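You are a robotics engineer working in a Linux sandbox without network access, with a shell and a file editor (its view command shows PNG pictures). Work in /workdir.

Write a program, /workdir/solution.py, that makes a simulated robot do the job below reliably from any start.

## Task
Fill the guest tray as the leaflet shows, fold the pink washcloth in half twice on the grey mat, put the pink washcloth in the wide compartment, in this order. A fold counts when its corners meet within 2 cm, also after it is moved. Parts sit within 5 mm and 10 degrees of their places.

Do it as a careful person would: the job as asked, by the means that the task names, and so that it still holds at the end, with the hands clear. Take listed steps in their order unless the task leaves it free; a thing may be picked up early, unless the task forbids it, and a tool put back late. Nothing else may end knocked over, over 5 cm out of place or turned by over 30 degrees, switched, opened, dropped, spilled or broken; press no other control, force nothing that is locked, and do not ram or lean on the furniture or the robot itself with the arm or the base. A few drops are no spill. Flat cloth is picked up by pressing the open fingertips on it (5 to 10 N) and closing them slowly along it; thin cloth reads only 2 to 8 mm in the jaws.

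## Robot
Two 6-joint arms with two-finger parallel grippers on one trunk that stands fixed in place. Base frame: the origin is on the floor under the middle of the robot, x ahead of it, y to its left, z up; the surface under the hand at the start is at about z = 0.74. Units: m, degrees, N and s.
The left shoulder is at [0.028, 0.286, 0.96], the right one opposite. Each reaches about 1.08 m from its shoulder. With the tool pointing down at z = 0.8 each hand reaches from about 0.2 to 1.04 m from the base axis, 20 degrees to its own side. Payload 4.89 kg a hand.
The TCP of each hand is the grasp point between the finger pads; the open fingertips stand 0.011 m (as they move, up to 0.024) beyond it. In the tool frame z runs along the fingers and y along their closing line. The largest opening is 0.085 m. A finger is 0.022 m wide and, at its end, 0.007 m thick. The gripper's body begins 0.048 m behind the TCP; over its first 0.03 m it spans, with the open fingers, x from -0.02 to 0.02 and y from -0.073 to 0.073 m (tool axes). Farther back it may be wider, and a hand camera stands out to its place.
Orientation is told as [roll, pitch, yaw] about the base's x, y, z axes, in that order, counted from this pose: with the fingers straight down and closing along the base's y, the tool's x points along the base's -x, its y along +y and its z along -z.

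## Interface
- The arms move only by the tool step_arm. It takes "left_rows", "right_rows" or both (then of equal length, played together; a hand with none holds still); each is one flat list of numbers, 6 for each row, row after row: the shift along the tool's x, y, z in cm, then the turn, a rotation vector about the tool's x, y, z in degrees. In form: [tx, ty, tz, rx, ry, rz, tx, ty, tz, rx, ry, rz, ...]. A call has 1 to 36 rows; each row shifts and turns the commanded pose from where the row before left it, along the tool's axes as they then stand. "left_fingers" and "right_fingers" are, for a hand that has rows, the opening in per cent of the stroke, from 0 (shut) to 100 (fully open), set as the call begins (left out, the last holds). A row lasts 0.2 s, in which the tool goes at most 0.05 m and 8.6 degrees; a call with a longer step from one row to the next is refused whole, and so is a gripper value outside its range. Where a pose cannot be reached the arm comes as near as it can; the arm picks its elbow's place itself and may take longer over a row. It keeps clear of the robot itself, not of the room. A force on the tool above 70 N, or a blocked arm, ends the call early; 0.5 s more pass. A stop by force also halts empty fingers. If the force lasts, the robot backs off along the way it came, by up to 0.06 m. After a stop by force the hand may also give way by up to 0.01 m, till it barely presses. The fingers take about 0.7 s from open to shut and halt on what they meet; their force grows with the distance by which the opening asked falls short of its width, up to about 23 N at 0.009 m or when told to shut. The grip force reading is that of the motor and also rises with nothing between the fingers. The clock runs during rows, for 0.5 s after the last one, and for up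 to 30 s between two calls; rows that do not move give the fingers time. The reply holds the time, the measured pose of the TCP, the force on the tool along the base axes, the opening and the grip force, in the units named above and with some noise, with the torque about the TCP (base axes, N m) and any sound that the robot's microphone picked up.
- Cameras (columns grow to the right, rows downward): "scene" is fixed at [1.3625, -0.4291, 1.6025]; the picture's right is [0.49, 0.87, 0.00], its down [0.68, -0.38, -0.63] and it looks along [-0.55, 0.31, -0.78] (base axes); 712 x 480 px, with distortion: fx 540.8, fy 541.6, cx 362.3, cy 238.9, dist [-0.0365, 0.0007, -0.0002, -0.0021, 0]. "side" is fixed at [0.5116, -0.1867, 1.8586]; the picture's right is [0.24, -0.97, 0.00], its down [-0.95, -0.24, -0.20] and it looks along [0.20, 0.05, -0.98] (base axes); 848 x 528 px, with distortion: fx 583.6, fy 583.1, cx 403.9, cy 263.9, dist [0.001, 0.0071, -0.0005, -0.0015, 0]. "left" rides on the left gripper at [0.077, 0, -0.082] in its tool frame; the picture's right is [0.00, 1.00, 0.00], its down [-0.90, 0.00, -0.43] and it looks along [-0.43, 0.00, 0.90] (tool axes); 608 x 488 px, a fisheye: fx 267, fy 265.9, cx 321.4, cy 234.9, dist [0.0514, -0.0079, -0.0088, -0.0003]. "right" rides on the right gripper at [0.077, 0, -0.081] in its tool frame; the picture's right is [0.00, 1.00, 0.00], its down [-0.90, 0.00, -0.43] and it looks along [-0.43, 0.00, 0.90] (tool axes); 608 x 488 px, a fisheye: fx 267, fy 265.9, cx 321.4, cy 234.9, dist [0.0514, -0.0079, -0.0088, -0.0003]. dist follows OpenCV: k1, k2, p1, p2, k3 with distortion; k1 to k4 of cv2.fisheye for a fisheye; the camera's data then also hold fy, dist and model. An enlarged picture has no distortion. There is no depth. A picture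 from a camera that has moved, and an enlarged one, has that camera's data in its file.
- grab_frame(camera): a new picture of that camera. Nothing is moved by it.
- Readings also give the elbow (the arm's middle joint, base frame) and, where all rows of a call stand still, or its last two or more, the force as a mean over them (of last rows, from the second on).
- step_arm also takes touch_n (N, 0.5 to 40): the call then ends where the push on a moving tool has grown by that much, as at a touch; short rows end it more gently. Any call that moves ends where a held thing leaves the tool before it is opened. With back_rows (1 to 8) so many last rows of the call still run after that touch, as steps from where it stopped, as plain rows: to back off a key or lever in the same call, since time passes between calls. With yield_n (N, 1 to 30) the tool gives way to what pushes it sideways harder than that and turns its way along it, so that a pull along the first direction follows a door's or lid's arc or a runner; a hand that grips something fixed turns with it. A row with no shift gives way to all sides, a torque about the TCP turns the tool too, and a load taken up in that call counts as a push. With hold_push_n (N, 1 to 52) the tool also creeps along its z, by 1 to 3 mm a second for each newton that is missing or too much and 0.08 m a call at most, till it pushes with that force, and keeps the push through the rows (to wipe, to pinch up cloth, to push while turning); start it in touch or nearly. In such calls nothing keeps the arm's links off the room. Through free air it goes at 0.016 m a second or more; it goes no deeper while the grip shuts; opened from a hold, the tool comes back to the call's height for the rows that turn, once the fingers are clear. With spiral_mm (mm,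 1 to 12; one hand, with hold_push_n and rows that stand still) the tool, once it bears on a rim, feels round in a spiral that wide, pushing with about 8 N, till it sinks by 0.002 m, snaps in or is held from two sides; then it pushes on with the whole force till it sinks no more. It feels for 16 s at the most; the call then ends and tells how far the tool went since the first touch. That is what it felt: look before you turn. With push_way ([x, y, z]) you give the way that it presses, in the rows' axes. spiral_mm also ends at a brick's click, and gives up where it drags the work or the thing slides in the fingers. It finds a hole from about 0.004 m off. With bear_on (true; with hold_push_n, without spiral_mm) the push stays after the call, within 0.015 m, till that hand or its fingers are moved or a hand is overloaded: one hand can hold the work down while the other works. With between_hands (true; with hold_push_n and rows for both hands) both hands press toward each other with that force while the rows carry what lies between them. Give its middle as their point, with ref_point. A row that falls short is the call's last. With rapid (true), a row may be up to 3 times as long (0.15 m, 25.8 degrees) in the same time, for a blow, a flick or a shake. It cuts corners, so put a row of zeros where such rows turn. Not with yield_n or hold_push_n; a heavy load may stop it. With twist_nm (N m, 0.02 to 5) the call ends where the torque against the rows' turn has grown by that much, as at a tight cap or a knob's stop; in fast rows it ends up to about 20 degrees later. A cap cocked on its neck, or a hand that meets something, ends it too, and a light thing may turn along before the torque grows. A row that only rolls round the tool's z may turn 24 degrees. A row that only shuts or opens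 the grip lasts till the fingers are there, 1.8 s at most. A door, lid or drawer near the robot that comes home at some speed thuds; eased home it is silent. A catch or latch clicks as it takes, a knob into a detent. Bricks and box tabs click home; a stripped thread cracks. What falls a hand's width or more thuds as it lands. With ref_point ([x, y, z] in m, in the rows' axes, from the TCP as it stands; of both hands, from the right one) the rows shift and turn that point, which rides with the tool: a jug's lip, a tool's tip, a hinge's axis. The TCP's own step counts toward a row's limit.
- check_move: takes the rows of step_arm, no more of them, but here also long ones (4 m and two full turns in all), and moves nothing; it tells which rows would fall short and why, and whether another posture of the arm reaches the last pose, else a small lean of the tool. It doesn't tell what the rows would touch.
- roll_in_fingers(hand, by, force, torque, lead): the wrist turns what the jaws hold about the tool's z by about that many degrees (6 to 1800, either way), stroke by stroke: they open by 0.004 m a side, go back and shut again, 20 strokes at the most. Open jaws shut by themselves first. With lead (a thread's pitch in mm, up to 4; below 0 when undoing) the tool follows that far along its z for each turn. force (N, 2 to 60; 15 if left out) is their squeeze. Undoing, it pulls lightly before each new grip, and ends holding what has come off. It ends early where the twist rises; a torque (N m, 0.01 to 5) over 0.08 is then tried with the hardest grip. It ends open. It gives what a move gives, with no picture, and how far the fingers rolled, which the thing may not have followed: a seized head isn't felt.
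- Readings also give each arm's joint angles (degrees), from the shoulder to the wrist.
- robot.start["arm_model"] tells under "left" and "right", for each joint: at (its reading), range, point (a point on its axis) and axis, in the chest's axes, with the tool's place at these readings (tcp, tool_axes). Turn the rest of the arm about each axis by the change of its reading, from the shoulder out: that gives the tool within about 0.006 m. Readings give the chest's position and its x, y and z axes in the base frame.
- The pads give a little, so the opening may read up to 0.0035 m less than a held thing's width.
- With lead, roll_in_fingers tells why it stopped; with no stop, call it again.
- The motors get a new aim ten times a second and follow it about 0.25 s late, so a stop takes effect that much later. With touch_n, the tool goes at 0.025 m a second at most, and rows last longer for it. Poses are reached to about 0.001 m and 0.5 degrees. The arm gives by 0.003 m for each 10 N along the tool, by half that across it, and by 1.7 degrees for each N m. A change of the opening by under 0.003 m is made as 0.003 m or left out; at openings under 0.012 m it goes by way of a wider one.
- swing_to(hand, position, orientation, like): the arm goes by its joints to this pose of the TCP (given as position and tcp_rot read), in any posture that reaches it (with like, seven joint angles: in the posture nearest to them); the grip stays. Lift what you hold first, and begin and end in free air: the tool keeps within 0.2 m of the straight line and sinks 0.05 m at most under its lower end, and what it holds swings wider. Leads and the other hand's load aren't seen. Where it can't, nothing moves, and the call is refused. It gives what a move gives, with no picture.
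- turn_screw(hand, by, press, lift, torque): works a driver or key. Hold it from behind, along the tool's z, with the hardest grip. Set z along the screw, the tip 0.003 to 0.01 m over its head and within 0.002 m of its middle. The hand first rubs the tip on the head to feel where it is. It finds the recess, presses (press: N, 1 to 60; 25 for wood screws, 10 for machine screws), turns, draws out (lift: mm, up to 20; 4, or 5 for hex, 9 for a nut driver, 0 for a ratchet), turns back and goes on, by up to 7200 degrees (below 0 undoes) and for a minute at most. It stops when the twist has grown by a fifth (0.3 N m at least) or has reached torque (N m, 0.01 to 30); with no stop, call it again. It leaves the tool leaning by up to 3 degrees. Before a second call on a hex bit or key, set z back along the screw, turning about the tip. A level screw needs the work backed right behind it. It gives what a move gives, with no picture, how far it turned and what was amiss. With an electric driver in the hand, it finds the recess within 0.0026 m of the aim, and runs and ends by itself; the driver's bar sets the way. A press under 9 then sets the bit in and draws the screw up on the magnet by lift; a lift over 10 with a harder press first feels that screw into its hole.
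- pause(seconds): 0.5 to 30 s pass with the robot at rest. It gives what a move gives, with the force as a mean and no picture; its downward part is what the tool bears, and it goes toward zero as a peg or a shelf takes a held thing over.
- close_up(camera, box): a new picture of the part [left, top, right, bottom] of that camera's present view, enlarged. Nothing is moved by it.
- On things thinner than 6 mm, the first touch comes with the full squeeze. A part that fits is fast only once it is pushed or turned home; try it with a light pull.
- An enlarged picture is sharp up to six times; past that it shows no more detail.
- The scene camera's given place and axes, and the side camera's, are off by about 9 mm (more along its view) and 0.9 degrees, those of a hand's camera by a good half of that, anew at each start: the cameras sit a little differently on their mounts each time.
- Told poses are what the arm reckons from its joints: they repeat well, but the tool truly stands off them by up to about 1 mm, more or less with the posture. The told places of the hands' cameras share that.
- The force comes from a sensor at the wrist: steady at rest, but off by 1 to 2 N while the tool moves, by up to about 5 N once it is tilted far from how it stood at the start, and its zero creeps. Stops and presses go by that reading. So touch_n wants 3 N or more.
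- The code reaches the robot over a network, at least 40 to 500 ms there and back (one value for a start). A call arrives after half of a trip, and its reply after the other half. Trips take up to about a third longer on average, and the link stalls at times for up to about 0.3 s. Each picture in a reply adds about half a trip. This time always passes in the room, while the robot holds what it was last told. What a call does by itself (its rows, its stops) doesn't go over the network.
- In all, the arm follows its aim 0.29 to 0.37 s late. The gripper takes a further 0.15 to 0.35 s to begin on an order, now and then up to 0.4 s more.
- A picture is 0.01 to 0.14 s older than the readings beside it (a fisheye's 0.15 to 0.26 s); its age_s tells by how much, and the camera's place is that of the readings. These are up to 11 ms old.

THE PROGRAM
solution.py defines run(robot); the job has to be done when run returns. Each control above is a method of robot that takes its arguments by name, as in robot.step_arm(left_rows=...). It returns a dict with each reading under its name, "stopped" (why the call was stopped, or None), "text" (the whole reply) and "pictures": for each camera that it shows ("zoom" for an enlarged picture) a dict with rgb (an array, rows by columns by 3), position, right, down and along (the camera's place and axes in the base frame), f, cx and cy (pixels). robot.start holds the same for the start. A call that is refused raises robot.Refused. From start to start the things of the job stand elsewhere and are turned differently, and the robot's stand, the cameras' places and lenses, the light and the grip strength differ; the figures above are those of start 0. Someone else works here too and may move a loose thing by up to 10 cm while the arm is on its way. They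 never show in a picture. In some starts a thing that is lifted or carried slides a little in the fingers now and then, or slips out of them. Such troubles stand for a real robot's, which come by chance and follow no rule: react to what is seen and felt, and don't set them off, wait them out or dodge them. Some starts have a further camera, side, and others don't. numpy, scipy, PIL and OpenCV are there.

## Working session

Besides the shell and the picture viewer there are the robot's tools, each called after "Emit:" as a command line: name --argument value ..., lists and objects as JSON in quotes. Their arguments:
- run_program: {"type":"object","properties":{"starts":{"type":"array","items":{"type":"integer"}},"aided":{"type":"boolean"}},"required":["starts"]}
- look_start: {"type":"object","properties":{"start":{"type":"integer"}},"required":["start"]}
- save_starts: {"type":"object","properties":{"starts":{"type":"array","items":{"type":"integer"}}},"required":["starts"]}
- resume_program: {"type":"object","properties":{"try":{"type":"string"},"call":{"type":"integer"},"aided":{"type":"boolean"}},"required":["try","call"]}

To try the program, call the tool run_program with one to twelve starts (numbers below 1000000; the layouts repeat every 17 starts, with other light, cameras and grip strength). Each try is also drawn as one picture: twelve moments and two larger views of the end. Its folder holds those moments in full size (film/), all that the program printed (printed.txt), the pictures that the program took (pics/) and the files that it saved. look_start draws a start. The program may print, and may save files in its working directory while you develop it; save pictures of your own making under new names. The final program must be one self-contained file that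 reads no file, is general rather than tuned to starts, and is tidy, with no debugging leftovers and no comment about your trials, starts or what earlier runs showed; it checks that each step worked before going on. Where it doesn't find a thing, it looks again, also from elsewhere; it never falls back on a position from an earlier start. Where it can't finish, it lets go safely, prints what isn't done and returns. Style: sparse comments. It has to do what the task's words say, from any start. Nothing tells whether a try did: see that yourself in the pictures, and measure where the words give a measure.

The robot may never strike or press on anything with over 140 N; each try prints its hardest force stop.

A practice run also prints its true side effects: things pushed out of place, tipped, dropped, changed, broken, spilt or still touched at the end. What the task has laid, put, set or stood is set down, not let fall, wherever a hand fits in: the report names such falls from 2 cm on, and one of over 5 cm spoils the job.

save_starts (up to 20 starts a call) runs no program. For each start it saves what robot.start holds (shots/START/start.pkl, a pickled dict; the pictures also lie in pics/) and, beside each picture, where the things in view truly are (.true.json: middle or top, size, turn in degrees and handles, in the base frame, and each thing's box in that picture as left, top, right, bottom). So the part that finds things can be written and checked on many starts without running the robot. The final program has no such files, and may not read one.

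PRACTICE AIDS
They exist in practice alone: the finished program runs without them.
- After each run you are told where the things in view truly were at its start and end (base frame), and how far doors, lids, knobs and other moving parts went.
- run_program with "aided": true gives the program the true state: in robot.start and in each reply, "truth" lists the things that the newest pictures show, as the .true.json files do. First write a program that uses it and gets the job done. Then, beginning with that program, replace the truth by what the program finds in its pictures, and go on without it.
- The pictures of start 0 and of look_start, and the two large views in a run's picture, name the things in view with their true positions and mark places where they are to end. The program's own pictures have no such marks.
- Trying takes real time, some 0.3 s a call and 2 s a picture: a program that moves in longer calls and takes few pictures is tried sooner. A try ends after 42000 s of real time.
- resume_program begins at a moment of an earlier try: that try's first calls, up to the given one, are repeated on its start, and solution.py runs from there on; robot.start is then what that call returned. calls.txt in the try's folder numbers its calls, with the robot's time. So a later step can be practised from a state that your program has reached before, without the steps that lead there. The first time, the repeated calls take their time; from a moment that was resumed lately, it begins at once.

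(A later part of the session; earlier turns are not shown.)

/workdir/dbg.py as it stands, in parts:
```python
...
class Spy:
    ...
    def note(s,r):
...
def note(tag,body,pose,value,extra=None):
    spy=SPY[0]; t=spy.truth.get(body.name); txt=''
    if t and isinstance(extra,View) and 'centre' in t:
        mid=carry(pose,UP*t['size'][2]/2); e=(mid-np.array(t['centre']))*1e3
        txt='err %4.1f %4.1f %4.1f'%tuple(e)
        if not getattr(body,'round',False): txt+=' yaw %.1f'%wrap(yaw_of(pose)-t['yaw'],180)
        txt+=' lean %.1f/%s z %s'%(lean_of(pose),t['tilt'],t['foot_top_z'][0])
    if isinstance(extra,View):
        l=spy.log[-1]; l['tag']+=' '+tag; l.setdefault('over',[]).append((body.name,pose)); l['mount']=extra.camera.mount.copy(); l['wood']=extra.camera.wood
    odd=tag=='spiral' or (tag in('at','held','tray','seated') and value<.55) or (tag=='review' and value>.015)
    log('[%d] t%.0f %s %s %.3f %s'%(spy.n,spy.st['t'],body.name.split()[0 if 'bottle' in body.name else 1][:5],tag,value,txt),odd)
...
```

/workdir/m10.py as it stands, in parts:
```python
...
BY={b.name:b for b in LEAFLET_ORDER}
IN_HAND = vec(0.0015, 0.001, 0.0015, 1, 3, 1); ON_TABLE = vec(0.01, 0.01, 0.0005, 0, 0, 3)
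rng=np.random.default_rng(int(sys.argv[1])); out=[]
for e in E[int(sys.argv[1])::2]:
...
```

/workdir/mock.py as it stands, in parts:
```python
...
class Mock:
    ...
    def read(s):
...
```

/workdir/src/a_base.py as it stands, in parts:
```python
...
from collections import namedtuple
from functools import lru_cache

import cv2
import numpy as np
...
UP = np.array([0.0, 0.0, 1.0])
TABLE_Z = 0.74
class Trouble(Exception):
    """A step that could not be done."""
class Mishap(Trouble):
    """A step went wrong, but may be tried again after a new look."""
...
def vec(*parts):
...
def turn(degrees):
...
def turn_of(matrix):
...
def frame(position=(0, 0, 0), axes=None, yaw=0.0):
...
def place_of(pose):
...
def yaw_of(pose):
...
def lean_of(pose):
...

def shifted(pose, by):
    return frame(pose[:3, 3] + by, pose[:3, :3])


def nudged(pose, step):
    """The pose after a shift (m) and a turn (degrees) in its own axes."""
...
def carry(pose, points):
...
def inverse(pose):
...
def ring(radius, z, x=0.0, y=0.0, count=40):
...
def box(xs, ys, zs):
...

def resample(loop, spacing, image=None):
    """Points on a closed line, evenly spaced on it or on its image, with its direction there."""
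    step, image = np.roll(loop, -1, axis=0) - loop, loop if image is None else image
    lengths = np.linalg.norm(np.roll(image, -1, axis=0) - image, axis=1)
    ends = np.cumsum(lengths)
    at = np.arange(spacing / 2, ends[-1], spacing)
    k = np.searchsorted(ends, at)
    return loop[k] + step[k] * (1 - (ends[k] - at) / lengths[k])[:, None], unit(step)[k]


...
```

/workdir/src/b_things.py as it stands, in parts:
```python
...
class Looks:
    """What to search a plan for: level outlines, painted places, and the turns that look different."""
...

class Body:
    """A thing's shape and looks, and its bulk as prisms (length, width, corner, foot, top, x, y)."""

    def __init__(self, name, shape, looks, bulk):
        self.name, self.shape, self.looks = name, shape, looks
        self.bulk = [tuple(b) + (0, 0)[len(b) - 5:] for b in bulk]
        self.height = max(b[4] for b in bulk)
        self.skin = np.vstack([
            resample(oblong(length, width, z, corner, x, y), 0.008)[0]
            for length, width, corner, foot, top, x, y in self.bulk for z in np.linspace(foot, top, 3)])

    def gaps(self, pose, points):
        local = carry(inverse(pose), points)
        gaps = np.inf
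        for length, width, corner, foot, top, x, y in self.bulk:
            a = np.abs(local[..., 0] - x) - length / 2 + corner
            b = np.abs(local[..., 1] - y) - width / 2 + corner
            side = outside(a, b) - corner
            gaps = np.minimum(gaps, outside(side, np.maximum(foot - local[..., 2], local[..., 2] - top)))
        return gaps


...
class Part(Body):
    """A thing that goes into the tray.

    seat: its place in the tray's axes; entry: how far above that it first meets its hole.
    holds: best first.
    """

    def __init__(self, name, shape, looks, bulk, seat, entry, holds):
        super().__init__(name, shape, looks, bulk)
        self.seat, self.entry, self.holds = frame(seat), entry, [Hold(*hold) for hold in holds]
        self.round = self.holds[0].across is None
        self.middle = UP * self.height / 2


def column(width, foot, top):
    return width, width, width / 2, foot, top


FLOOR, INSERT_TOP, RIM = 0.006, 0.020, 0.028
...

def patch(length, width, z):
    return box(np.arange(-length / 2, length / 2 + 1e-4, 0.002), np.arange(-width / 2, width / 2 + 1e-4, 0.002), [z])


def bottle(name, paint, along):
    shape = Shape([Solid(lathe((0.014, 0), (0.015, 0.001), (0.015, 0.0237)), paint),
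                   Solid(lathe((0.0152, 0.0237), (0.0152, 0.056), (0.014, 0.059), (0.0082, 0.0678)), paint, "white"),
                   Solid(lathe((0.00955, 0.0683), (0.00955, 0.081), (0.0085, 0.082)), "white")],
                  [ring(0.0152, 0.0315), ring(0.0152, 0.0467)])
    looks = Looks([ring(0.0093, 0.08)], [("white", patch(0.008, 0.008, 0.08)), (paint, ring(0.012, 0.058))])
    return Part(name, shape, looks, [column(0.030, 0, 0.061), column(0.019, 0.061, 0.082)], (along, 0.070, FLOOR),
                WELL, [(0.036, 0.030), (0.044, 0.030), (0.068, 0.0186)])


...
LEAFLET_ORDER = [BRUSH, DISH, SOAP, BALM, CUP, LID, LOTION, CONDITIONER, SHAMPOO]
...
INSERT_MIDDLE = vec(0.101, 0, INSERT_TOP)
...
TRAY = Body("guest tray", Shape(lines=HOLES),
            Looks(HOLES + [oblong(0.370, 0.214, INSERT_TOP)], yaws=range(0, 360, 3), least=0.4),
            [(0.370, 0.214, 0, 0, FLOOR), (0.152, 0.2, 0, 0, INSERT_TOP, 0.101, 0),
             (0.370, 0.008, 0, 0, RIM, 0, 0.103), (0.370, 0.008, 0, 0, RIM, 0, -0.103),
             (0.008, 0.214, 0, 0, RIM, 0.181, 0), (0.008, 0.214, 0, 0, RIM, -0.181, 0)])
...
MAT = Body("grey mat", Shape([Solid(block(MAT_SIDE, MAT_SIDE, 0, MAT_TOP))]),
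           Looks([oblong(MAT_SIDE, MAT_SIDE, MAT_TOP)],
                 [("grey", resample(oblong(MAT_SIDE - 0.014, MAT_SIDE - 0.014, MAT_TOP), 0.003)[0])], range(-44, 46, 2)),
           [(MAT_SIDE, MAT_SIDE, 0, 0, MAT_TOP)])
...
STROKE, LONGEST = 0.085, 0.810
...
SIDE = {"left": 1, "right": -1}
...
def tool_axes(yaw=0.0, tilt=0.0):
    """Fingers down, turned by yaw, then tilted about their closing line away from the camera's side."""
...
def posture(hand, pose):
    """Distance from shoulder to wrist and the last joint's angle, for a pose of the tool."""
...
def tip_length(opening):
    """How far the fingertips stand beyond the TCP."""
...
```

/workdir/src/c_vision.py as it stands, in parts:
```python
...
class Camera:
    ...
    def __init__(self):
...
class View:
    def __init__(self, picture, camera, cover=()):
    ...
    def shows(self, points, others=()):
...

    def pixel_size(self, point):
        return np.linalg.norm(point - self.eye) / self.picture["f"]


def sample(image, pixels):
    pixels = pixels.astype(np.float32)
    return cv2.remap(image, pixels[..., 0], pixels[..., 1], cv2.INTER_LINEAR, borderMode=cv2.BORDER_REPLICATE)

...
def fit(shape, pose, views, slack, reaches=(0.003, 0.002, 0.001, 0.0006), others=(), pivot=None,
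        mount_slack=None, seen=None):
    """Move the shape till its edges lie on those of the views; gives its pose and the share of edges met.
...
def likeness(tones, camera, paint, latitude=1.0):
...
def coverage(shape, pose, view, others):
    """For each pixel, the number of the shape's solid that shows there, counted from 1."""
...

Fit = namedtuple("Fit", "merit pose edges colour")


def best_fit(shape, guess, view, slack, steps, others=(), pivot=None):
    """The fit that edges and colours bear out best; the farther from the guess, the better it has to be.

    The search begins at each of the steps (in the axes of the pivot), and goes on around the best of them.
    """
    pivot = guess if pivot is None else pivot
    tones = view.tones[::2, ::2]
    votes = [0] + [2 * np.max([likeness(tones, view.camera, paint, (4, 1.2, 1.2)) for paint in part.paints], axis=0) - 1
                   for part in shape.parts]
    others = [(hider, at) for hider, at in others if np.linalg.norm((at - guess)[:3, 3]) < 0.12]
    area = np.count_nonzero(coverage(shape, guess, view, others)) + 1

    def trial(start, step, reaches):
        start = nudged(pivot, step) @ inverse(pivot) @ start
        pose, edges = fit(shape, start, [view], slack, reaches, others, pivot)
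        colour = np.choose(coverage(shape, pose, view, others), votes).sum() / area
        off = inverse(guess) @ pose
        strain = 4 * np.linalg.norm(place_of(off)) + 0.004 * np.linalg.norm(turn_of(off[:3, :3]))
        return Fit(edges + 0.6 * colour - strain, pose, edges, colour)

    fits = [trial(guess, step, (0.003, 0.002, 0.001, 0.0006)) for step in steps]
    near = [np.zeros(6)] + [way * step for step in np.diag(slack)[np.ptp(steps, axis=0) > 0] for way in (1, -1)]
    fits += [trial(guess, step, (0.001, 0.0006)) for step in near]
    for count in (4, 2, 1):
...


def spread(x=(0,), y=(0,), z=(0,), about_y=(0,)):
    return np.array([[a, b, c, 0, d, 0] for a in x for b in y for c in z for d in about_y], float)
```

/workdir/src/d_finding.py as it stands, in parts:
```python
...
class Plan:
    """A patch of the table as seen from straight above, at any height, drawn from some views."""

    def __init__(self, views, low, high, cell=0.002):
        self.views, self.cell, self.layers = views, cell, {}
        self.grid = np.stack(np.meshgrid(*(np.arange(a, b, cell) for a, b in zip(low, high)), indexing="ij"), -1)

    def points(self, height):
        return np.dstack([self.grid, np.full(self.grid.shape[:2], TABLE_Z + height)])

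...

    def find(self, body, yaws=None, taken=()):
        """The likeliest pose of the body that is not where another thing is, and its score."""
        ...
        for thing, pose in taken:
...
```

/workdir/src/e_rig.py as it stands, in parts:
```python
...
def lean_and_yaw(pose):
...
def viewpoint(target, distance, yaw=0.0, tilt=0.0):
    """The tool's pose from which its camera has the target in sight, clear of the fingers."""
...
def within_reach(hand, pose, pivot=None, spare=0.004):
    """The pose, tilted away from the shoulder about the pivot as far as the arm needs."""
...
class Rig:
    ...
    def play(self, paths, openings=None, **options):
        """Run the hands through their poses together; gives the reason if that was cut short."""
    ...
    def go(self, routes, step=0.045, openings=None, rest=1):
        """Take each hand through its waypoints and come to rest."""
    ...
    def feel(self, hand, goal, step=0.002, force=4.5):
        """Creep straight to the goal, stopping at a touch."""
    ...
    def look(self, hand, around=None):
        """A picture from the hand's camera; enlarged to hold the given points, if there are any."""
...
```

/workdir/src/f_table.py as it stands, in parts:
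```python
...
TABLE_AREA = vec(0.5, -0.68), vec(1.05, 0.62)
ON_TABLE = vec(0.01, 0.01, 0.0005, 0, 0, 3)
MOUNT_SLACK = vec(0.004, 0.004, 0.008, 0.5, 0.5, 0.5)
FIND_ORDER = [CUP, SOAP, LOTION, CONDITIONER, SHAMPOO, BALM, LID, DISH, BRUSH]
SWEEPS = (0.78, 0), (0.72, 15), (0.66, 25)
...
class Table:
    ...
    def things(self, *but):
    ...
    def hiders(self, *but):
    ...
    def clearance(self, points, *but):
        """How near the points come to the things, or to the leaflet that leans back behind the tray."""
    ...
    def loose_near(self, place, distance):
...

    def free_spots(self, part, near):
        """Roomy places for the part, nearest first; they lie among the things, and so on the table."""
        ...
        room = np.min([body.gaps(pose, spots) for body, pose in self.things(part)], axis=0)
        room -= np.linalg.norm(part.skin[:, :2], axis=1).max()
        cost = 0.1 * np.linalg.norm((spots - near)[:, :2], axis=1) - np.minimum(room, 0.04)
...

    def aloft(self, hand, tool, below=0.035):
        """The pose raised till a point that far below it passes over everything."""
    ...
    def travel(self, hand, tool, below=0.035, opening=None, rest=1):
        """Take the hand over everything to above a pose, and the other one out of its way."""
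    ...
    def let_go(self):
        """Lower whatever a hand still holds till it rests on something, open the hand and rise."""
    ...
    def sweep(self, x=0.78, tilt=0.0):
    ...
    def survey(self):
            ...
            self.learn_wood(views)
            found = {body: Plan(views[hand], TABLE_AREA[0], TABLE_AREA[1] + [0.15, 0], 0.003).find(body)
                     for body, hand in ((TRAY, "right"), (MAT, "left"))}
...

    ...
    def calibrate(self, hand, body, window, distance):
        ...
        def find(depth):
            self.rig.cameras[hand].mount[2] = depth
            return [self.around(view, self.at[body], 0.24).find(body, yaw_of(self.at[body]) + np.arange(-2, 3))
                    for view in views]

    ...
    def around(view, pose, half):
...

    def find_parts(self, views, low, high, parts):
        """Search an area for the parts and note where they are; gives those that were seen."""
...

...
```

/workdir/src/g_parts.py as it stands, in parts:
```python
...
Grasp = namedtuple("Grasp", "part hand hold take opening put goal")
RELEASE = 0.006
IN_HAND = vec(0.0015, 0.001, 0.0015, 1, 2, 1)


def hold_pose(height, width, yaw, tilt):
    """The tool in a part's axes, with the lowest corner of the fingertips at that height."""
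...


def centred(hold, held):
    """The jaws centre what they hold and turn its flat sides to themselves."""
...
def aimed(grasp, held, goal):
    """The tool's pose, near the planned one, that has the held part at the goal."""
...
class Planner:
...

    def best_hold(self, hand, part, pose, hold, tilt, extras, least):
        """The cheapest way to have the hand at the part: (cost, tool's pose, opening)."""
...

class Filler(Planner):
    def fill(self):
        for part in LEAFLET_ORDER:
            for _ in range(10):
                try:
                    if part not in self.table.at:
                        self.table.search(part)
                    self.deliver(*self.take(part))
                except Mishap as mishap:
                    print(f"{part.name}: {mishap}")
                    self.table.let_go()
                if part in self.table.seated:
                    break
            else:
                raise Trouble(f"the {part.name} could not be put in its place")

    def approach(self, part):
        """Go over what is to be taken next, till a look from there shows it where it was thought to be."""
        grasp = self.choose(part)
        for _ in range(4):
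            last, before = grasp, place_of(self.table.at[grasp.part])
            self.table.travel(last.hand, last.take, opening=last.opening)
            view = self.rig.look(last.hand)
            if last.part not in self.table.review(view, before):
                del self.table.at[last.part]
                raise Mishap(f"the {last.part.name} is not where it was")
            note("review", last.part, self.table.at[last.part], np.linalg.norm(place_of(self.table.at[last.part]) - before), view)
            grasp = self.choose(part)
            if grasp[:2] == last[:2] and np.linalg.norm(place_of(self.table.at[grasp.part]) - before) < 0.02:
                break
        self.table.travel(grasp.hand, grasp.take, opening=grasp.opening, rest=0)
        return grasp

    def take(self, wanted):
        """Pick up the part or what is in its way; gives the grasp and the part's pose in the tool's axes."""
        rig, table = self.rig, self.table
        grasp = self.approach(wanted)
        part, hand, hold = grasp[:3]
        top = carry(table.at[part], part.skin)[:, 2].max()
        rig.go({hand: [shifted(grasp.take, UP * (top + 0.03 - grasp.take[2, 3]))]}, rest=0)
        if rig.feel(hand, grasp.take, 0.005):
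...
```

View /workdir/v/s.png

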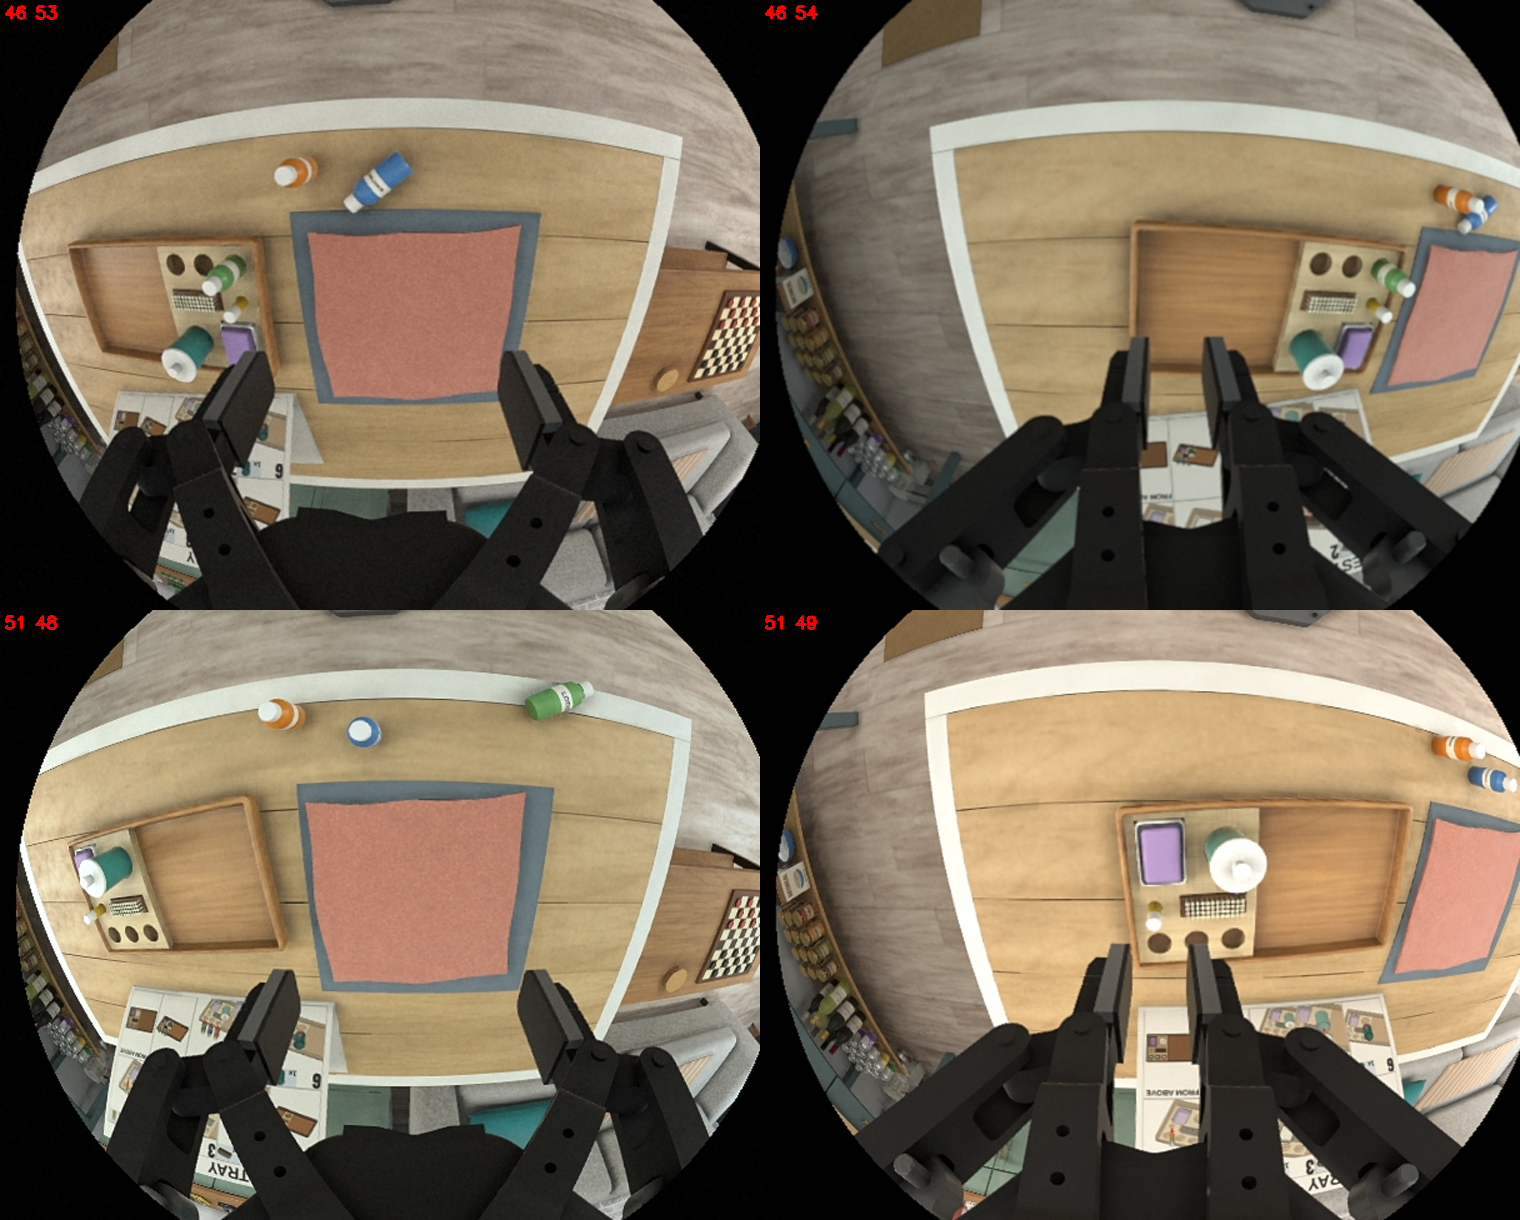

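```bash
cd /workdir && python3 - <<'E'
def sub(p,*pairs):
    s=open(p).read()
    for a,b in pairs:
        assert s.count(a)==1,(p,a,s.count(a)); s=s.replace(a,b)
    open(p,'w').write(s)
def between(p,a,b):
    s=open(p).read(); i=s.index(a); return s[i:s.index(b,i) if b else None]

p='src/c_vision.py'
sub(p,(between(p,'def best_fit','def spread'),'''def best_fit(shape, guess, views, slack, steps, others=(), pivot=None):
    """The fit that edges and colours bear out best; the farther from the guess, the better it has to be.

    The search begins at each of the steps (in the axes of the pivot), and goes on around the best of them.
    """
    pivot = guess if pivot is None else pivot
    others = [(hider, at) for hider, at in others if np.linalg.norm((at - guess)[:3, 3]) < 0.12]
    votes = [[0] + [view.votes(part.paints) for part in shape.parts] for view in views]
    area = sum(np.count_nonzero(coverage(shape, guess, view, others)) for view in views) + 1

    def trial(start, step, reaches):
        pose, edges = fit(shape, nudged(pivot, step) @ inverse(pivot) @ start, views, slack, reaches, others, pivot)
        colour = sum(np.choose(coverage(shape, pose, view, others), vote).sum() for view, vote in zip(views, votes))
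        off = inverse(guess) @ pose
        strain = 4 * np.linalg.norm(place_of(off)) + 0.004 * np.linalg.norm(turn_of(off[:3, :3]))
        return Fit(edges + 0.6 * colour / area - strain, pose)

    near = [np.zeros(6)] + [way * step for step in np.diag(slack)[np.ptp(steps, axis=0) > 0] for way in (1, -1)]
    fits = [trial(guess, step, (0.003, 0.002, 0.001, 0.0006)) for step in steps]
    fits += [trial(guess, step, (0.001, 0.0006)) for step in near]
    for count in (len(steps) // 12, 1, 1):
        fits.sort(key=lambda found: -found.merit)
        fits += [trial(found.pose, step, (0.0015, 0.001, 0.0006)) for found in fits[:count] for step in near]
    return max(fits, key=lambda found: found.merit)


'''),
('"merit pose edges colour"','"merit pose"'),
('''    def pixel_size(self, point):
        return np.linalg.norm(point - self.eye) / self.picture["f"]
''','''    def pixel_size(self, point):
        return np.linalg.norm(point - self.eye) / self.picture["f"]

    def votes(self, paints):
        """For every other pixel, 1 if it has the hue of one of the paints and -1 if it hasn't."""
        return 2 * np.max([likeness(self.tones[::2, ::2], self.camera, paint, (4, 1.2, 1.2)) for paint in paints], axis=0) - 1
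'''))

p='src/d_finding.py'
sub(p,('''    def __init__(self, views, low, high, cell=0.002):
        self.views, self.cell, self.layers = views, cell, {}
''','''    def __init__(self, views, low, high, cell=0.002, ground=0.0):
        self.views, self.cell, self.ground, self.layers = views, cell, TABLE_Z + ground, {}
'''),('TABLE_Z + height)','self.ground + height)'),
(between(p,'    def find(',None),'''    def find(self, looks, yaws=None, taken=()):
        """The likeliest pose with these looks that is not where another thing is, and its score."""
        yaws = looks.yaws if yaws is None else yaws
        scores = np.stack([self.score(looks, yaw) for yaw in yaws])
        for thing, pose in taken:
            scores[:, thing.gaps(pose, self.points(0.002)) < 0.006] = 0
        k, i, j = np.unravel_index(scores.argmax(), scores.shape)
        return frame(vec(self.grid[i, j], self.ground), yaw=yaws[k]), scores[k, i, j]
'''))

p='src/b_things.py'
sub(p,('''    holds: best first.
    """
''','''    holds: best first. rests: the ways it may be found, each as its pose and its looks over a spot of the table.
    """
'''),('''        self.middle = UP * self.height / 2
''','''        self.middle = UP * self.height / 2
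        self.rests = [(frame(), looks)]
        if self.height > bulk[0][0] and self.round:
            lying = frame((-self.height / 2, 0, bulk[0][0] / 2), turn([0, 90, 0]))
            self.rests.append((lying, looks_from_above(shape, lying)))
'''),('''class Body:''','''def looks_from_above(shape, pose):
    outlines, paints = [], []
    for part in shape.parts:
        points = carry(pose, part.points)
        outline = points[ConvexHull(points[:, :2]).vertices] * [1, 1, 0] + UP * pose[2, 3]
        middle = (points.min(axis=0) + points.max(axis=0)) / 2
        outlines.append(outline)
        paints.append((part.paints[0], middle + patch(*0.5 * np.ptp(points[:, :2], axis=0), 0.4 * np.ptp(points[:, 2]))))
    return Looks(outlines, paints, range(0, 360, 12), 0.12)


class Body:'''))
s=open(p).read()
pt=between(p,'def patch(','def bottle(')
s=s.replace(pt,''); open(p,'w').write(s)
sub('src/a_base.py',('def resample(',pt+'def resample('))

p='src/f_table.py'
sub(p,('.find(body)','.find(body.looks)'),('.find(body, yaw_of','.find(body.looks, yaw_of'),
(between(p,'    def find_parts(',None),'''    def locate(self, part, plans, but=()):
        """The part, standing or lying on one of the plans, as the pictures bear it out best; None if they don't."""
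        fits = []
        for plan, (rest, looks) in product(plans, part.rests):
            spot, score = plan.find(looks, taken=self.things(MAT, part, *but))
            if score > looks.least:
                skin = carry(spot @ rest, part.skin)
                sight = [view.shows(skin).mean() / view.pixel_size(place_of(spot)) for view in plan.views]
                views = [view for view, good in zip(plan.views, sight) if good >= 0.7 * max(sight)]
                fits.append(best_fit(part.shape, spot @ rest, views, NEARBY, AROUND, self.hiders(part, *but), spot))
                note("rest", part, fits[-1].pose, fits[-1].merit, score)
        return max((found for found in fits if found.merit > 0.4), key=lambda found: found.merit, default=None)

    def find_parts(self, views, low, high, parts):
        """Search an area for the parts and note where they are; gives those that were seen."""
        plan, unseen = Plan(views, low, high), sorted(parts, key=FIND_ORDER.index)
        for part in unseen[:]:
            found = self.locate(part, [plan], unseen)
            if found:
                self.at[part] = found.pose
                unseen.remove(part)
        return [part for part in parts if part not in unseen]

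    def search(self, part):
        """Look all over the table and the tray, from several sides if need be, till the part is seen."""
        for x, tilt in SWEEPS:
            views = sum(self.sweep(x, tilt).values(), [])
            if part in self.find_parts(views, *TABLE_AREA, [p for p in LEAFLET_ORDER if p not in self.seated]):
                return
            if self.sees_seated("right", part, (40, -40)):
                return
            tray = carry(self.at[TRAY], TRAY.skin)[:, :2]
            found = self.locate(part, [Plan(views, tray.min(axis=0) - 0.05, tray.max(axis=0) + 0.05, ground=ground)
                                       for ground in (FLOOR, INSERT_TOP)], [TRAY])
            if found:
                self.at[part] = found.pose
                return
        raise Trouble(f"the {part.name} was not found")

    def review(self, view, middle):
        """Look for the loose parts near a place again, as someone may have moved them."""
        parts = [part for part in self.loose_near(middle, 0.12) if self.stands(part)]
        return self.find_parts([view], middle[:2] - 0.17, middle[:2] + 0.17, parts)

    def stands(self, part):
        """Whether the part is upright on the bare table."""
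        pose = self.at[part]
        return lean_of(pose) < 5 and min(body.gaps(self.at[body], carry(pose, part.skin)).min() for body in (TRAY, MAT)) > -0.002

    def look_from(self, hand, points, yaw):
        middle = points.mean(axis=0)
        self.travel(hand, within_reach(hand, viewpoint(middle, 0.25, yaw, 10), middle), opening=STROKE, rest=3)
        return self.rig.look(hand, points)

    def examine(self, part):
        """Measure a fallen part from two sides, as it may lie on something, or tilted."""
        middle = carry(self.at.pop(part), part.middle)
        hand = "left" if middle[1] > 0.1 else "right"
        views = [self.look_from(hand, middle + box(*[(-0.07, 0.07)] * 2, [0]), yaw) for yaw in (45, -45)]
        found = self.locate(part, [Plan(views, middle[:2] - 0.1, middle[:2] + 0.1, ground=ground)
                                   for ground in (0, FLOOR, 0.013, INSERT_TOP)], [TRAY])
        if not found:
            raise Mishap(f"the {part.name} is not where it was")
        middle, lies = carry(found.pose, part.middle), lean_of(found.pose) > 45
        pivot = frame(middle, yaw=yaw_of(found.pose @ frame(axes=turn([0, -90 * lies, 0]))))
        guesses = [pivot @ frame(yaw=yaw) @ inverse(pivot) @ found.pose for yaw in (0, 180)[:1 + lies]]
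        steps = spread(z=(0, 0.005, -0.005), about_y=(0, 12, -12, 24, -24))
        self.at[part] = max((best_fit(part.shape, guess, views, vec(0.002, 0.002, 0.002, 3 * (not lies), 3, 3), steps,
                                      self.hiders(), pivot) for guess in guesses), key=lambda found: found.merit).pose
        note("examined", part, self.at[part], found.merit, views[-1])

    def refind_tray(self, view, others=(), far=True):
        """The tray's pose as the view shows it, or None; if it has been moved, that is noted."""
        others, pose = self.hiders() + list(others), self.at[TRAY]
        seen, share = fit(TRAY.shape, pose, [view], ON_TABLE * [0.07, 0.07, 0.5, 0, 0, 0.05], (0.002, 0.001, 0.0006), others)
        note("tray", TRAY, seen, share, view)
        if share > 0.55:
            return seen
        if far:
            pose, _ = self.around(view, pose, 0.33).find(TRAY.looks, yaw_of(pose) + np.arange(-39, 40, 3))
        moved, better = fit(TRAY.shape, pose, [view], ON_TABLE, (0.008, 0.005, 0.003, 0.002, 0.001, 0.0006), others)
        note("moved", TRAY, moved, better, view)
        if better > max(share + 0.1, 0.45):
            self.at[TRAY] = moved
            return moved
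        return seen if share > 0.4 else None

    def look_at_tray(self):
        for yaw in (0, 40, -40):
            target = carry(self.at[TRAY], INSERT_MIDDLE)
            self.travel("right", within_reach("right", viewpoint(target, 0.3, yaw, 10), target), opening=STROKE, rest=2)
            if self.refind_tray(self.rig.look("right")) is not None:
                return
        raise Trouble("the tray was not found again")

    def sees_seated(self, hand, part, yaws=(None, 40, -40)):
        """Whether the part shows in its place, from where the hand is or else from beside it; if so, that is noted."""
        seat = self.at[TRAY] @ part.seat
        points = carry(seat, np.vstack([part.skin, ring(0.06, part.entry)]))
        for yaw in yaws:
            view = self.look_from(hand, points, yaw) if yaw else self.rig.look(hand, points)
            merit, pose = best_fit(part.shape, seat, [view], vec(0.002, 0.002, 0.002, 1, 1, 2), spread(), self.hiders(part))
            note("seated", part, pose, merit, view)
            if merit > 0.6 and np.linalg.norm((pose - seat)[:3, 3]) < 0.005 and lean_of(pose) < 10:
                self.seated.append(part)
                return True
        return False
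'''),
('MOUNT_SLACK =','NEARBY, AROUND = vec(0.002, 0.002, 0.0005, 0, 0, 3), spread((0, 0.005, -0.005), (0, 0.005, -0.005))\nMOUNT_SLACK ='))
sub('src/a_base.py',('from functools import lru_cache\n','from functools import lru_cache\nfrom itertools import product\n'))

p='src/g_parts.py'
sub(p,('IN_HAND = vec(0.0015, 0.001, 0.0015, 1, 2, 1)','''IN_HAND = vec(0.0015, 0.001, 0.0015, 1, 3, 1)
SLIDES = spread((0, 0.005, -0.005), [0], (0, 0.005, -0.005, 0.01, 0.015, 0.02), (0, 10, -10))'''),
(between(p,'def hold_pose','def centred'),'''def hold_pose(hold, tilt, lying=False):
    """The tool in a part's axes, with the lowest corner of the fingertips at the hold's height.

    On a lying part the fingertips keep back, as far as they must to clear the table.
    """
    axes = tool_axes(0, tilt)
    pad = UP * (hold.height + 0.011 * abs(axes[2, 0]) - 0.010 * axes[2, 2])
    if lying:
        pad[0] -= np.sign(axes[0, 2]) * max(0.011 * abs(axes[0, 0]) + 0.010 * abs(axes[0, 2]) + 0.003 - hold.width / 2, 0)
    return frame(pad + axes[:, 2] * (0.010 - tip_length(hold.width)), axes)


'''),
(between(p,'    def best_hold','class Filler'),'''    def best_hold(self, hand, part, pose, hold, grip, extras, least):
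        """The cheapest way to have the hand at the part: (cost, tool's pose, opening)."""
        best, roll_now = (np.inf, None, None), posture(hand, self.rig.pose(hand))[1]
        yaws = (0, 180) if lies(pose) else range(0, 360, 15) if part.round else (hold.across - 90, hold.across + 90)
        for tool in (pose @ frame(yaw=yaw) @ grip for yaw in yaws):
            for extra in extras if tool[2, 2] < -0.45 else ():
                opening = min(hold.width + extra, STROKE)
                room, roll = self.room(hand, tool, opening, part, 0.009), posture(hand, tool)[1]
                cost = (max(0.008 - room, 0) * 1000 + (extras[0] - extra) * 300
                        + (abs(roll) + abs(roll - roll_now)) / 120)
                if room > least and cost < best[0]:
                    best = cost, tool, opening
        return best

    def plan(self, hand, part, start, goal):
        """The best grasp; one that stands a part up shares the quarter turn between taking and putting."""
        best, grasp = np.inf, None
        holds = [part.holds[0]._replace(height=0.4 * part.height)] if lies(start) else part.holds
        lean = (lean_of(start) + lean_of(goal)) / 2 * lies(start)
        for rank, hold in enumerate(holds):
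            for extra, side in product((0, 8, 16, -8, 24, -16), (1, -1)[:1 + lies(start)]):
                cost, grip = 3 * rank + abs(extra) / 5, hold_pose(hold, side * (lean + extra), lies(start))
                if cost >= best:
                    continue
                taking, take, opening = self.best_hold(hand, part, start, hold, grip, (0.02, 0.01), 0.002 - 0.003 * lies(start))
                if cost + taking < best:
                    putting, put, _ = self.best_hold(hand, part, goal, hold, grip, (RELEASE,), 0)
                    if cost + taking + putting < best:
                        best, grasp = cost + taking + putting, Grasp(part, hand, hold, take, opening, put, goal)
        return grasp

    def straight_in(self, part, start):
        return None if lies(start) else self.plan("right", part, start, self.table.at[TRAY] @ part.seat)

    def put_aside(self, part, good, lying=False):
        """A grasp that takes the part to a free spot on the table that is good for what comes next."""
        start = self.table.at[part]
        yaws = (90, -90, 180) if lying else (0,) if part.round else (yaw_of(start), yaw_of(self.table.at[TRAY]))
        for spot, yaw in product(self.table.free_spots(part, place_of(start), lying), yaws):
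            goal = frame(spot, yaw=yaw) @ part.rests[lying][0]
            grasp = self.plan("right", part, start, goal) or self.plan("left", part, start, goal)
            if grasp and good(goal):
                return grasp
        return None

    def choose(self, part):
        """Straight into the tray; else by way of a free spot; else it is turned, or a neighbour makes room first."""
        start = self.table.at[part]
        grasp = self.straight_in(part, start) or self.put_aside(part, lambda spot: self.straight_in(part, spot))
        if grasp is None and lies(start):
            grasp = self.put_aside(part, lambda spot: any(
                self.plan(hand, part, spot, frame(vec(spot[:2, 3], TABLE_Z))) for hand in SIDE), True)
        for neighbour in self.table.loose_near(place_of(start), 0.12):
            if grasp is None and neighbour is not part:
                grasp = self.put_aside(neighbour, lambda spot: np.linalg.norm((spot - start)[:2, 3]) > 0.13)
        if grasp is None:
            raise Trouble(f"no way was found to take the {part.name}")
        return grasp


'''),
(between(p,'class Filler',None),'''class Filler(Planner):
    def fill(self):
        table = self.table
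        for part in LEAFLET_ORDER:
            for _ in range(12):
                try:
                    if part in table.at:
                        self.deliver(*self.take(part))
                    else:
                        table.search(part)
                except Mishap as mishap:
                    print(f"{part.name}: {mishap}")
                    table.let_go()
                if part in table.seated:
                    break
            else:
                raise Trouble(f"the {part.name} could not be put in its place")

    def approach(self, part):
        """Go over what is to be taken next, till a look from there shows it where it was thought to be."""
        table = self.table
        if not table.stands(part):
            table.examine(part)
        grasp = self.choose(part)
        for _ in range(4 * table.stands(grasp.part)):
            last, before = grasp, place_of(table.at[grasp.part])
            table.travel(last.hand, last.take, opening=last.opening)
            view = self.rig.look(last.hand)
            if last.part not in table.review(view, before) or not table.stands(last.part):
                del table.at[last.part]
                raise Mishap(f"the {last.part.name} is not where it was")
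            note("review", last.part, table.at[last.part], np.linalg.norm(place_of(table.at[last.part]) - before), view)
            grasp = self.choose(part)
            if grasp[:2] == last[:2] and np.linalg.norm(place_of(table.at[grasp.part]) - before) < 0.02:
                break
        table.travel(grasp.hand, grasp.take, opening=grasp.opening, rest=0)
        return grasp

    def take(self, wanted):
        """Pick up the part or what is in its way; gives the grasp and the part's pose in the tool's axes."""
        rig, table = self.rig, self.table
        grasp = self.approach(wanted)
        part, hand, hold = grasp[:3]
        guess = table.at[part]
        top = carry(guess, part.skin)[:, 2].max()
        rig.go({hand: [shifted(grasp.take, UP * (top + 0.03 - grasp.take[2, 3]))]}, rest=0)
        if rig.feel(hand, grasp.take, 0.005) and rig.pose(hand)[2, 3] > grasp.take[2, 3] + 0.004:
            raise Mishap(f"the hand met something beside the {part.name}")
        view = rig.look(hand, carry(guess, part.skin))
        pivot = frame(carry(guess, part.middle), yaw=lean_and_yaw(grasp.take)[1])
        merit, pose = best_fit(part.shape, guess, [view], NEARBY, AROUND, table.hiders(part), pivot)
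        note("at", part, pose, merit, view)
        if merit < 0.7:
            raise Mishap(f"the {part.name} is not between the fingers")
        rig.go({hand: [shifted(rig.pose(hand), (carry(pose, part.middle) - place_of(pivot)) * [1, 1, 0])]}, rest=0)
        rig.grip({hand: hold.width - 0.010})
        note("gripped", part, pose, rig.opening(hand))
        if not self.holding(grasp):
            rig.grip({hand: grasp.opening})
            raise Mishap(f"the {part.name} was not gripped")
        if table.stands(part):
            table.trodden.append(carry(pose, part.skin)[:, :2])
        del table.at[part]
        return grasp, centred(hold, inverse(rig.pose(hand)) @ pose)

    def holding(self, grasp):
        return abs(self.rig.opening(grasp.hand) - grasp.hold.width) < 0.005

    def see_held(self, grasp, held, view):
        """The part's pose in the tool's axes, from a picture; it may have slid or turned between the pads."""
        part, tool = grasp.part, self.rig.pose(grasp.hand)
        if not self.holding(grasp):
            raise Mishap(f"the {part.name} slipped out")
        pads = tool @ frame(UP * (tip_length(grasp.hold.width) - 0.01))
        merit, pose = best_fit(part.shape, tool @ held, [view], IN_HAND, SLIDES, (), pads)
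        note("held", part, pose, merit, view)
        return inverse(tool) @ pose if merit > 0.6 else held

    def deliver(self, grasp, held):
        rig, table = self.rig, self.table
        part, hand = grasp[:2]
        rig.go({hand: [shifted(rig.pose(hand), UP * 0.012)]}, rest=0)
        seated, aside = False, [grasp.goal]
        if np.allclose(grasp.goal, table.at[TRAY] @ part.seat):
            aside = []
            try:
                seated, held = self.insert(grasp, held)
            except Mishap as mishap:
                if not self.holding(grasp):
                    raise
                print(f"{part.name}: {mishap}")
        if not seated:
            table.at[part] = self.set_down(grasp, held, aside)
        rig.grip({hand: grasp.hold.width + RELEASE})
        rig.go({hand: [shifted(rig.pose(hand), UP * 0.015), table.aloft(hand, rig.pose(hand))]}, rest=2)
        if seated:
            table.sees_seated(hand, part)

    def carry_to(self, grasp, held, goal):
        tool = aimed(grasp, held, goal)
        self.table.travel(grasp.hand, tool, max(tool[2, 3] - goal[2, 3] + 0.004, 0.035 * lies(goal)), rest=2)
        view = self.rig.look(grasp.hand)
        return view, self.see_held(grasp, held, view)

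    def insert(self, grasp, held):
        """Lower the part into its place; gives whether it went home, and how it lies in the hand."""
        rig, table = self.rig, self.table
        part, hand = grasp[:2]
        for _ in range(4):
            before = table.at[TRAY]
            view, held = self.carry_to(grasp, held, before @ part.seat)
            if table.refind_tray(view, [(part.shape, rig.pose(hand) @ held)]) is None or table.at[TRAY] is not before:
                continue
            goal = before @ part.seat
            if self.room(hand, aimed(grasp, held, goal), grasp.hold.width, part) < -0.0015:
                break
            rig.go({hand: [shifted(aimed(grasp, held, goal), UP * (part.entry + 0.01))]}, step=0.03, rest=3)
            view = rig.look(hand, np.vstack([carry(rig.pose(hand) @ held, part.skin), carry(goal, ring(0.06, part.entry))]))
            held = self.see_held(grasp, held, view)
            tray = table.refind_tray(view, [(part.shape, rig.pose(hand) @ held)], far=False)
            if tray is not None and self.lower(grasp, aimed(grasp, held, tray @ part.seat), part.entry):
                return True, held
        return False, held

    def lower(self, grasp, tool, entry):
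        rig, hand = self.rig, grasp.hand
        rig.go({hand: [shifted(tool, UP * (entry + 0.007))]}, rest=0)
        rig.feel(hand, shifted(tool, -UP * 0.002), 0.002)
        note("down", grasp.part, tool, rig.pose(hand)[2, 3] - tool[2, 3])
        if self.holding(grasp) and rig.pose(hand)[2, 3] - tool[2, 3] > max(entry / 2, 0.004):
            way = (rig.pose(hand)[:3, :3].T @ -UP).round(4).tolist()
            rig.play({hand: [rig.pose(hand)] * 3}, hold_push_n=6, spiral_mm=3, push_way=way)
            note("spiral", grasp.part, tool, rig.pose(hand)[2, 3] - tool[2, 3])
        return rig.pose(hand)[2, 3] - tool[2, 3] < max(entry / 2, 0.004)

    def set_down(self, grasp, held, goals):
        """Put the part on the table, at one of the goals if that is free, else wherever there is room; gives its pose."""
        rig, table = self.rig, self.table
        part, hand = grasp[:2]
        spots = table.free_spots(part, place_of(grasp.goal), lies(grasp.goal))
        for goal in goals + [frame(spot + UP * part.rests[lies(grasp.goal)][0][2, 3], grasp.goal[:3, :3]) for spot in spots]:
            if self.is_free(grasp, held, goal):
                view, held = self.carry_to(grasp, held, goal)
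                table.review(view, place_of(goal))
                if self.is_free(grasp, held, goal):
                    rig.go({hand: [shifted(aimed(grasp, held, goal), UP * 0.015)]}, step=0.03, rest=3)
                    held = self.see_held(grasp, held, rig.look(hand, carry(rig.pose(hand) @ held, part.skin)))
                    rig.go({hand: [shifted(aimed(grasp, held, goal), UP * 0.01)]}, rest=0)
                    rig.feel(hand, shifted(aimed(grasp, held, goal), -UP * 0.004), 0.002)
                    note("set", part, goal, (rig.pose(hand) @ held - goal)[2, 3])
                    return goal
        raise Trouble(f"there is no room to put the {part.name} down")

    def is_free(self, grasp, held, goal):
        return (self.room(grasp.hand, aimed(grasp, held, goal), grasp.hold.width + RELEASE, grasp.part) > -0.002
                and self.table.clearance(carry(goal, grasp.part.skin)) > 0.003)
'''))
sub('src/a_base.py',('def shifted(','def lies(pose):\n    return int(lean_of(pose) > 45)\n\n\ndef shifted('))
p='src/f_table.py'
sub(p,('def free_spots(self, part, near):','def free_spots(self, part, near, lying=False):'),
('room -= np.linalg.norm(part.skin[:, :2], axis=1).max()','room -= np.linalg.norm(carry(part.rests[lying][0], part.skin)[:, :2], axis=1).max()'),
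('''        middle, lies = carry(found.pose, part.middle), lean_of(found.pose) > 45
        pivot = frame(middle, yaw=yaw_of(found.pose @ frame(axes=turn([0, -90 * lies, 0]))))
''','''        lying = lies(found.pose)
        pivot = frame(carry(found.pose, part.middle), yaw=yaw_of(found.pose @ inverse(part.rests[lying][0])))
'''),('[:1 + lies]','[:1 + lying]'),('(not lies)','(not lying)'))
sub('dbg.py',("odd=tag=='spiral' or (tag in('at','held','tray','seated') and value<.55) or (tag=='review' and value>.015)",
"odd=tag in('spiral','examined','moved') or (tag in('at','held','seated') and value<.8) or (tag=='review' and value>.015)\n    if tag=='rest': txt='score %.2f lean %d'%(extra,lean_of(pose))\n    elif isinstance(extra,View) and t and 'centre' in t and tag=='held' and np.abs(e).max()>4: odd=1"))
E
cat mock.py | cut -c1-220
```

```text
from data import *
from tr import truth
G=load_src(); globals().update(G)
G['PRM']=dict(shift=.009,flap1=.001,z1=.02,flap2=.009,z2=.03,x2=-.002); G['note_sides']=lambda s:0; G['measures']=lambda *a:True; G['note']=lambda *a:0
class Mock:
    def __init__(s):
        s.p={'left':frame((.66,.14,1.0),tool_axes()),'right':frame((.66,-.45,1.04),tool_axes())}; s.w={'left':.085,'right':.085}; s.t=0; s.n=0; s.start=s.read(); s.width=0; s.bad={}; s.phase=''; s.table=None
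    def read(s):
        r={'stopped':None,'t':s.t,'text':''}
        for h,p in s.p.items():
            r[h+'_position']=p[:3,3].tolist(); r[h+'_tcp_rot']=Rotation.from_matrix(p[:3,:3]@DOWN).as_euler('xyz',degrees=True).tolist(); r[h+'_opening']=s.w[h]
        return r
    def flag(s,k,v): s.bad[s.phase+' '+k]=max(s.bad.get(s.phase+' '+k,-9),float(round(v,3)))
    def step_arm(s,**k):
        s.n+=1; n=0; tr={}
        for h in SIDE:
            if h+'_rows' not in k: continue
            rows=np.array(k[h+'_rows']).reshape(-1,6); n=len(rows); assert 1<=n<=36; tr[h]=[]
            if h+'_fingers' in k:
                w=k[h+'_fingers']/100*STROKE; s.w[h]=max(w,s.width) if w<s.w[h] else w
            for r in rows:
                assert np.linalg.norm(r[:3])<=5 and np.linalg.norm(r[3:])<=8.6,r
                s.p[h]=nudged(s.p[h],vec(r[:3]/100,r[3:])); tr[h].append(s.p[h]); sp,ro=posture(h,s.p[h])
                if sp>LONGEST+.002: s.flag(h+' span@%d'%s.n,sp)
                if abs(ro)>168: s.flag(h+' roll',abs(ro))
                if s.table and s.phase in('fold1','fold2','away'):
                    c=s.table.clearance(carry(s.p[h],hand_skin(round(s.w[h],3))),MAT)
                    if c<.012: s.flag(h+' near',-c)
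        for a,b in zip(*[tr.get(h,[s.p[h]]*n) for h in SIDE]):
            d=min(np.linalg.norm(carry(a,-UP*z)-carry(b,-UP*y)) for z in(0,.1,.24) for y in (0,.1,.24))
            if d<.2: s.flag('hands',-d)
        s.t+=.2*n+.8; return s.read()
def one(seed,verbose=False):
    T={k.replace('travel ',''):v for k,v in truth(seed).items()}
    m=Mock(); rig=Rig(m); tb=m.table=Table(rig)
    tb.at={b:tpose(G,T[b.name]) for b in [TRAY,MAT]+LEAFLET_ORDER}
    rig.look=lambda *a:None; tb.review=lambda *a:LEAFLET_ORDER; tb.refind_tray=lambda *a:True; tb.sees_seated=lambda *a:True
    G['fit']=lambda sh,p,*a,**k:(p,.9)
    F=Filler(rig,tb); ap=F.approach
    def approach(part):
        m.width=0; g=ap(part); m.width=g.hold.width; m.phase=part.name; return g
    F.approach=approach; F.fill(); t1=m.t
    C=Folder(rig,tb); c=carry(inverse(C.axes),T['pink washcloth']['own_corners'])*[1,1,0]; st={}
    def poly(c): return resample(np.array(c,float),.001)[0]
    def outline(view,middle,half,height):
        if m.phase=='fold1': return poly(c) if half>.1 or middle[0]<-.08 else poly(oblong(.1,.26,0,0,-.058,.008))
        if m.phase=='fold2': return poly(oblong(.135,.268,0,0,-.075,.004)) if half>.1 else poly(oblong(.135,.1,0,0,-.075,max(-.12,C.room_for_hand()-.154)+.05))
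        if C.axes is not C.mat: return poly(oblong(.135,.135,0))
        return poly(oblong(.135,.135,0,0,-.075,max(-.12,C.room_for_hand()-.154)+.067))
    C.outline=outline
    def nc(tag,F,*a):
        if verbose or tag in('shut',): st[m.phase+tag]=' '.join('%s%.0f'%(h[0],180-lean_of(rig.pose(h))) for h in SIDE if F.tip(h)[2]<.1)
    G['note_cloth']=nc
    mg=C.room_for_hand()
    for m.phase,m.width,f in (('fold1',.0046,C.first_fold),('fold2',.008,C.second_fold),('away',.013,C.put_away)): f()
    print(seed,'t %.0f %.0f n %d margin %.3f'%(t1,m.t,m.n,mg),st,m.bad)
for s in (eval(sys.argv[1]) if len(sys.argv)>1 else range(17)): one(s)
```

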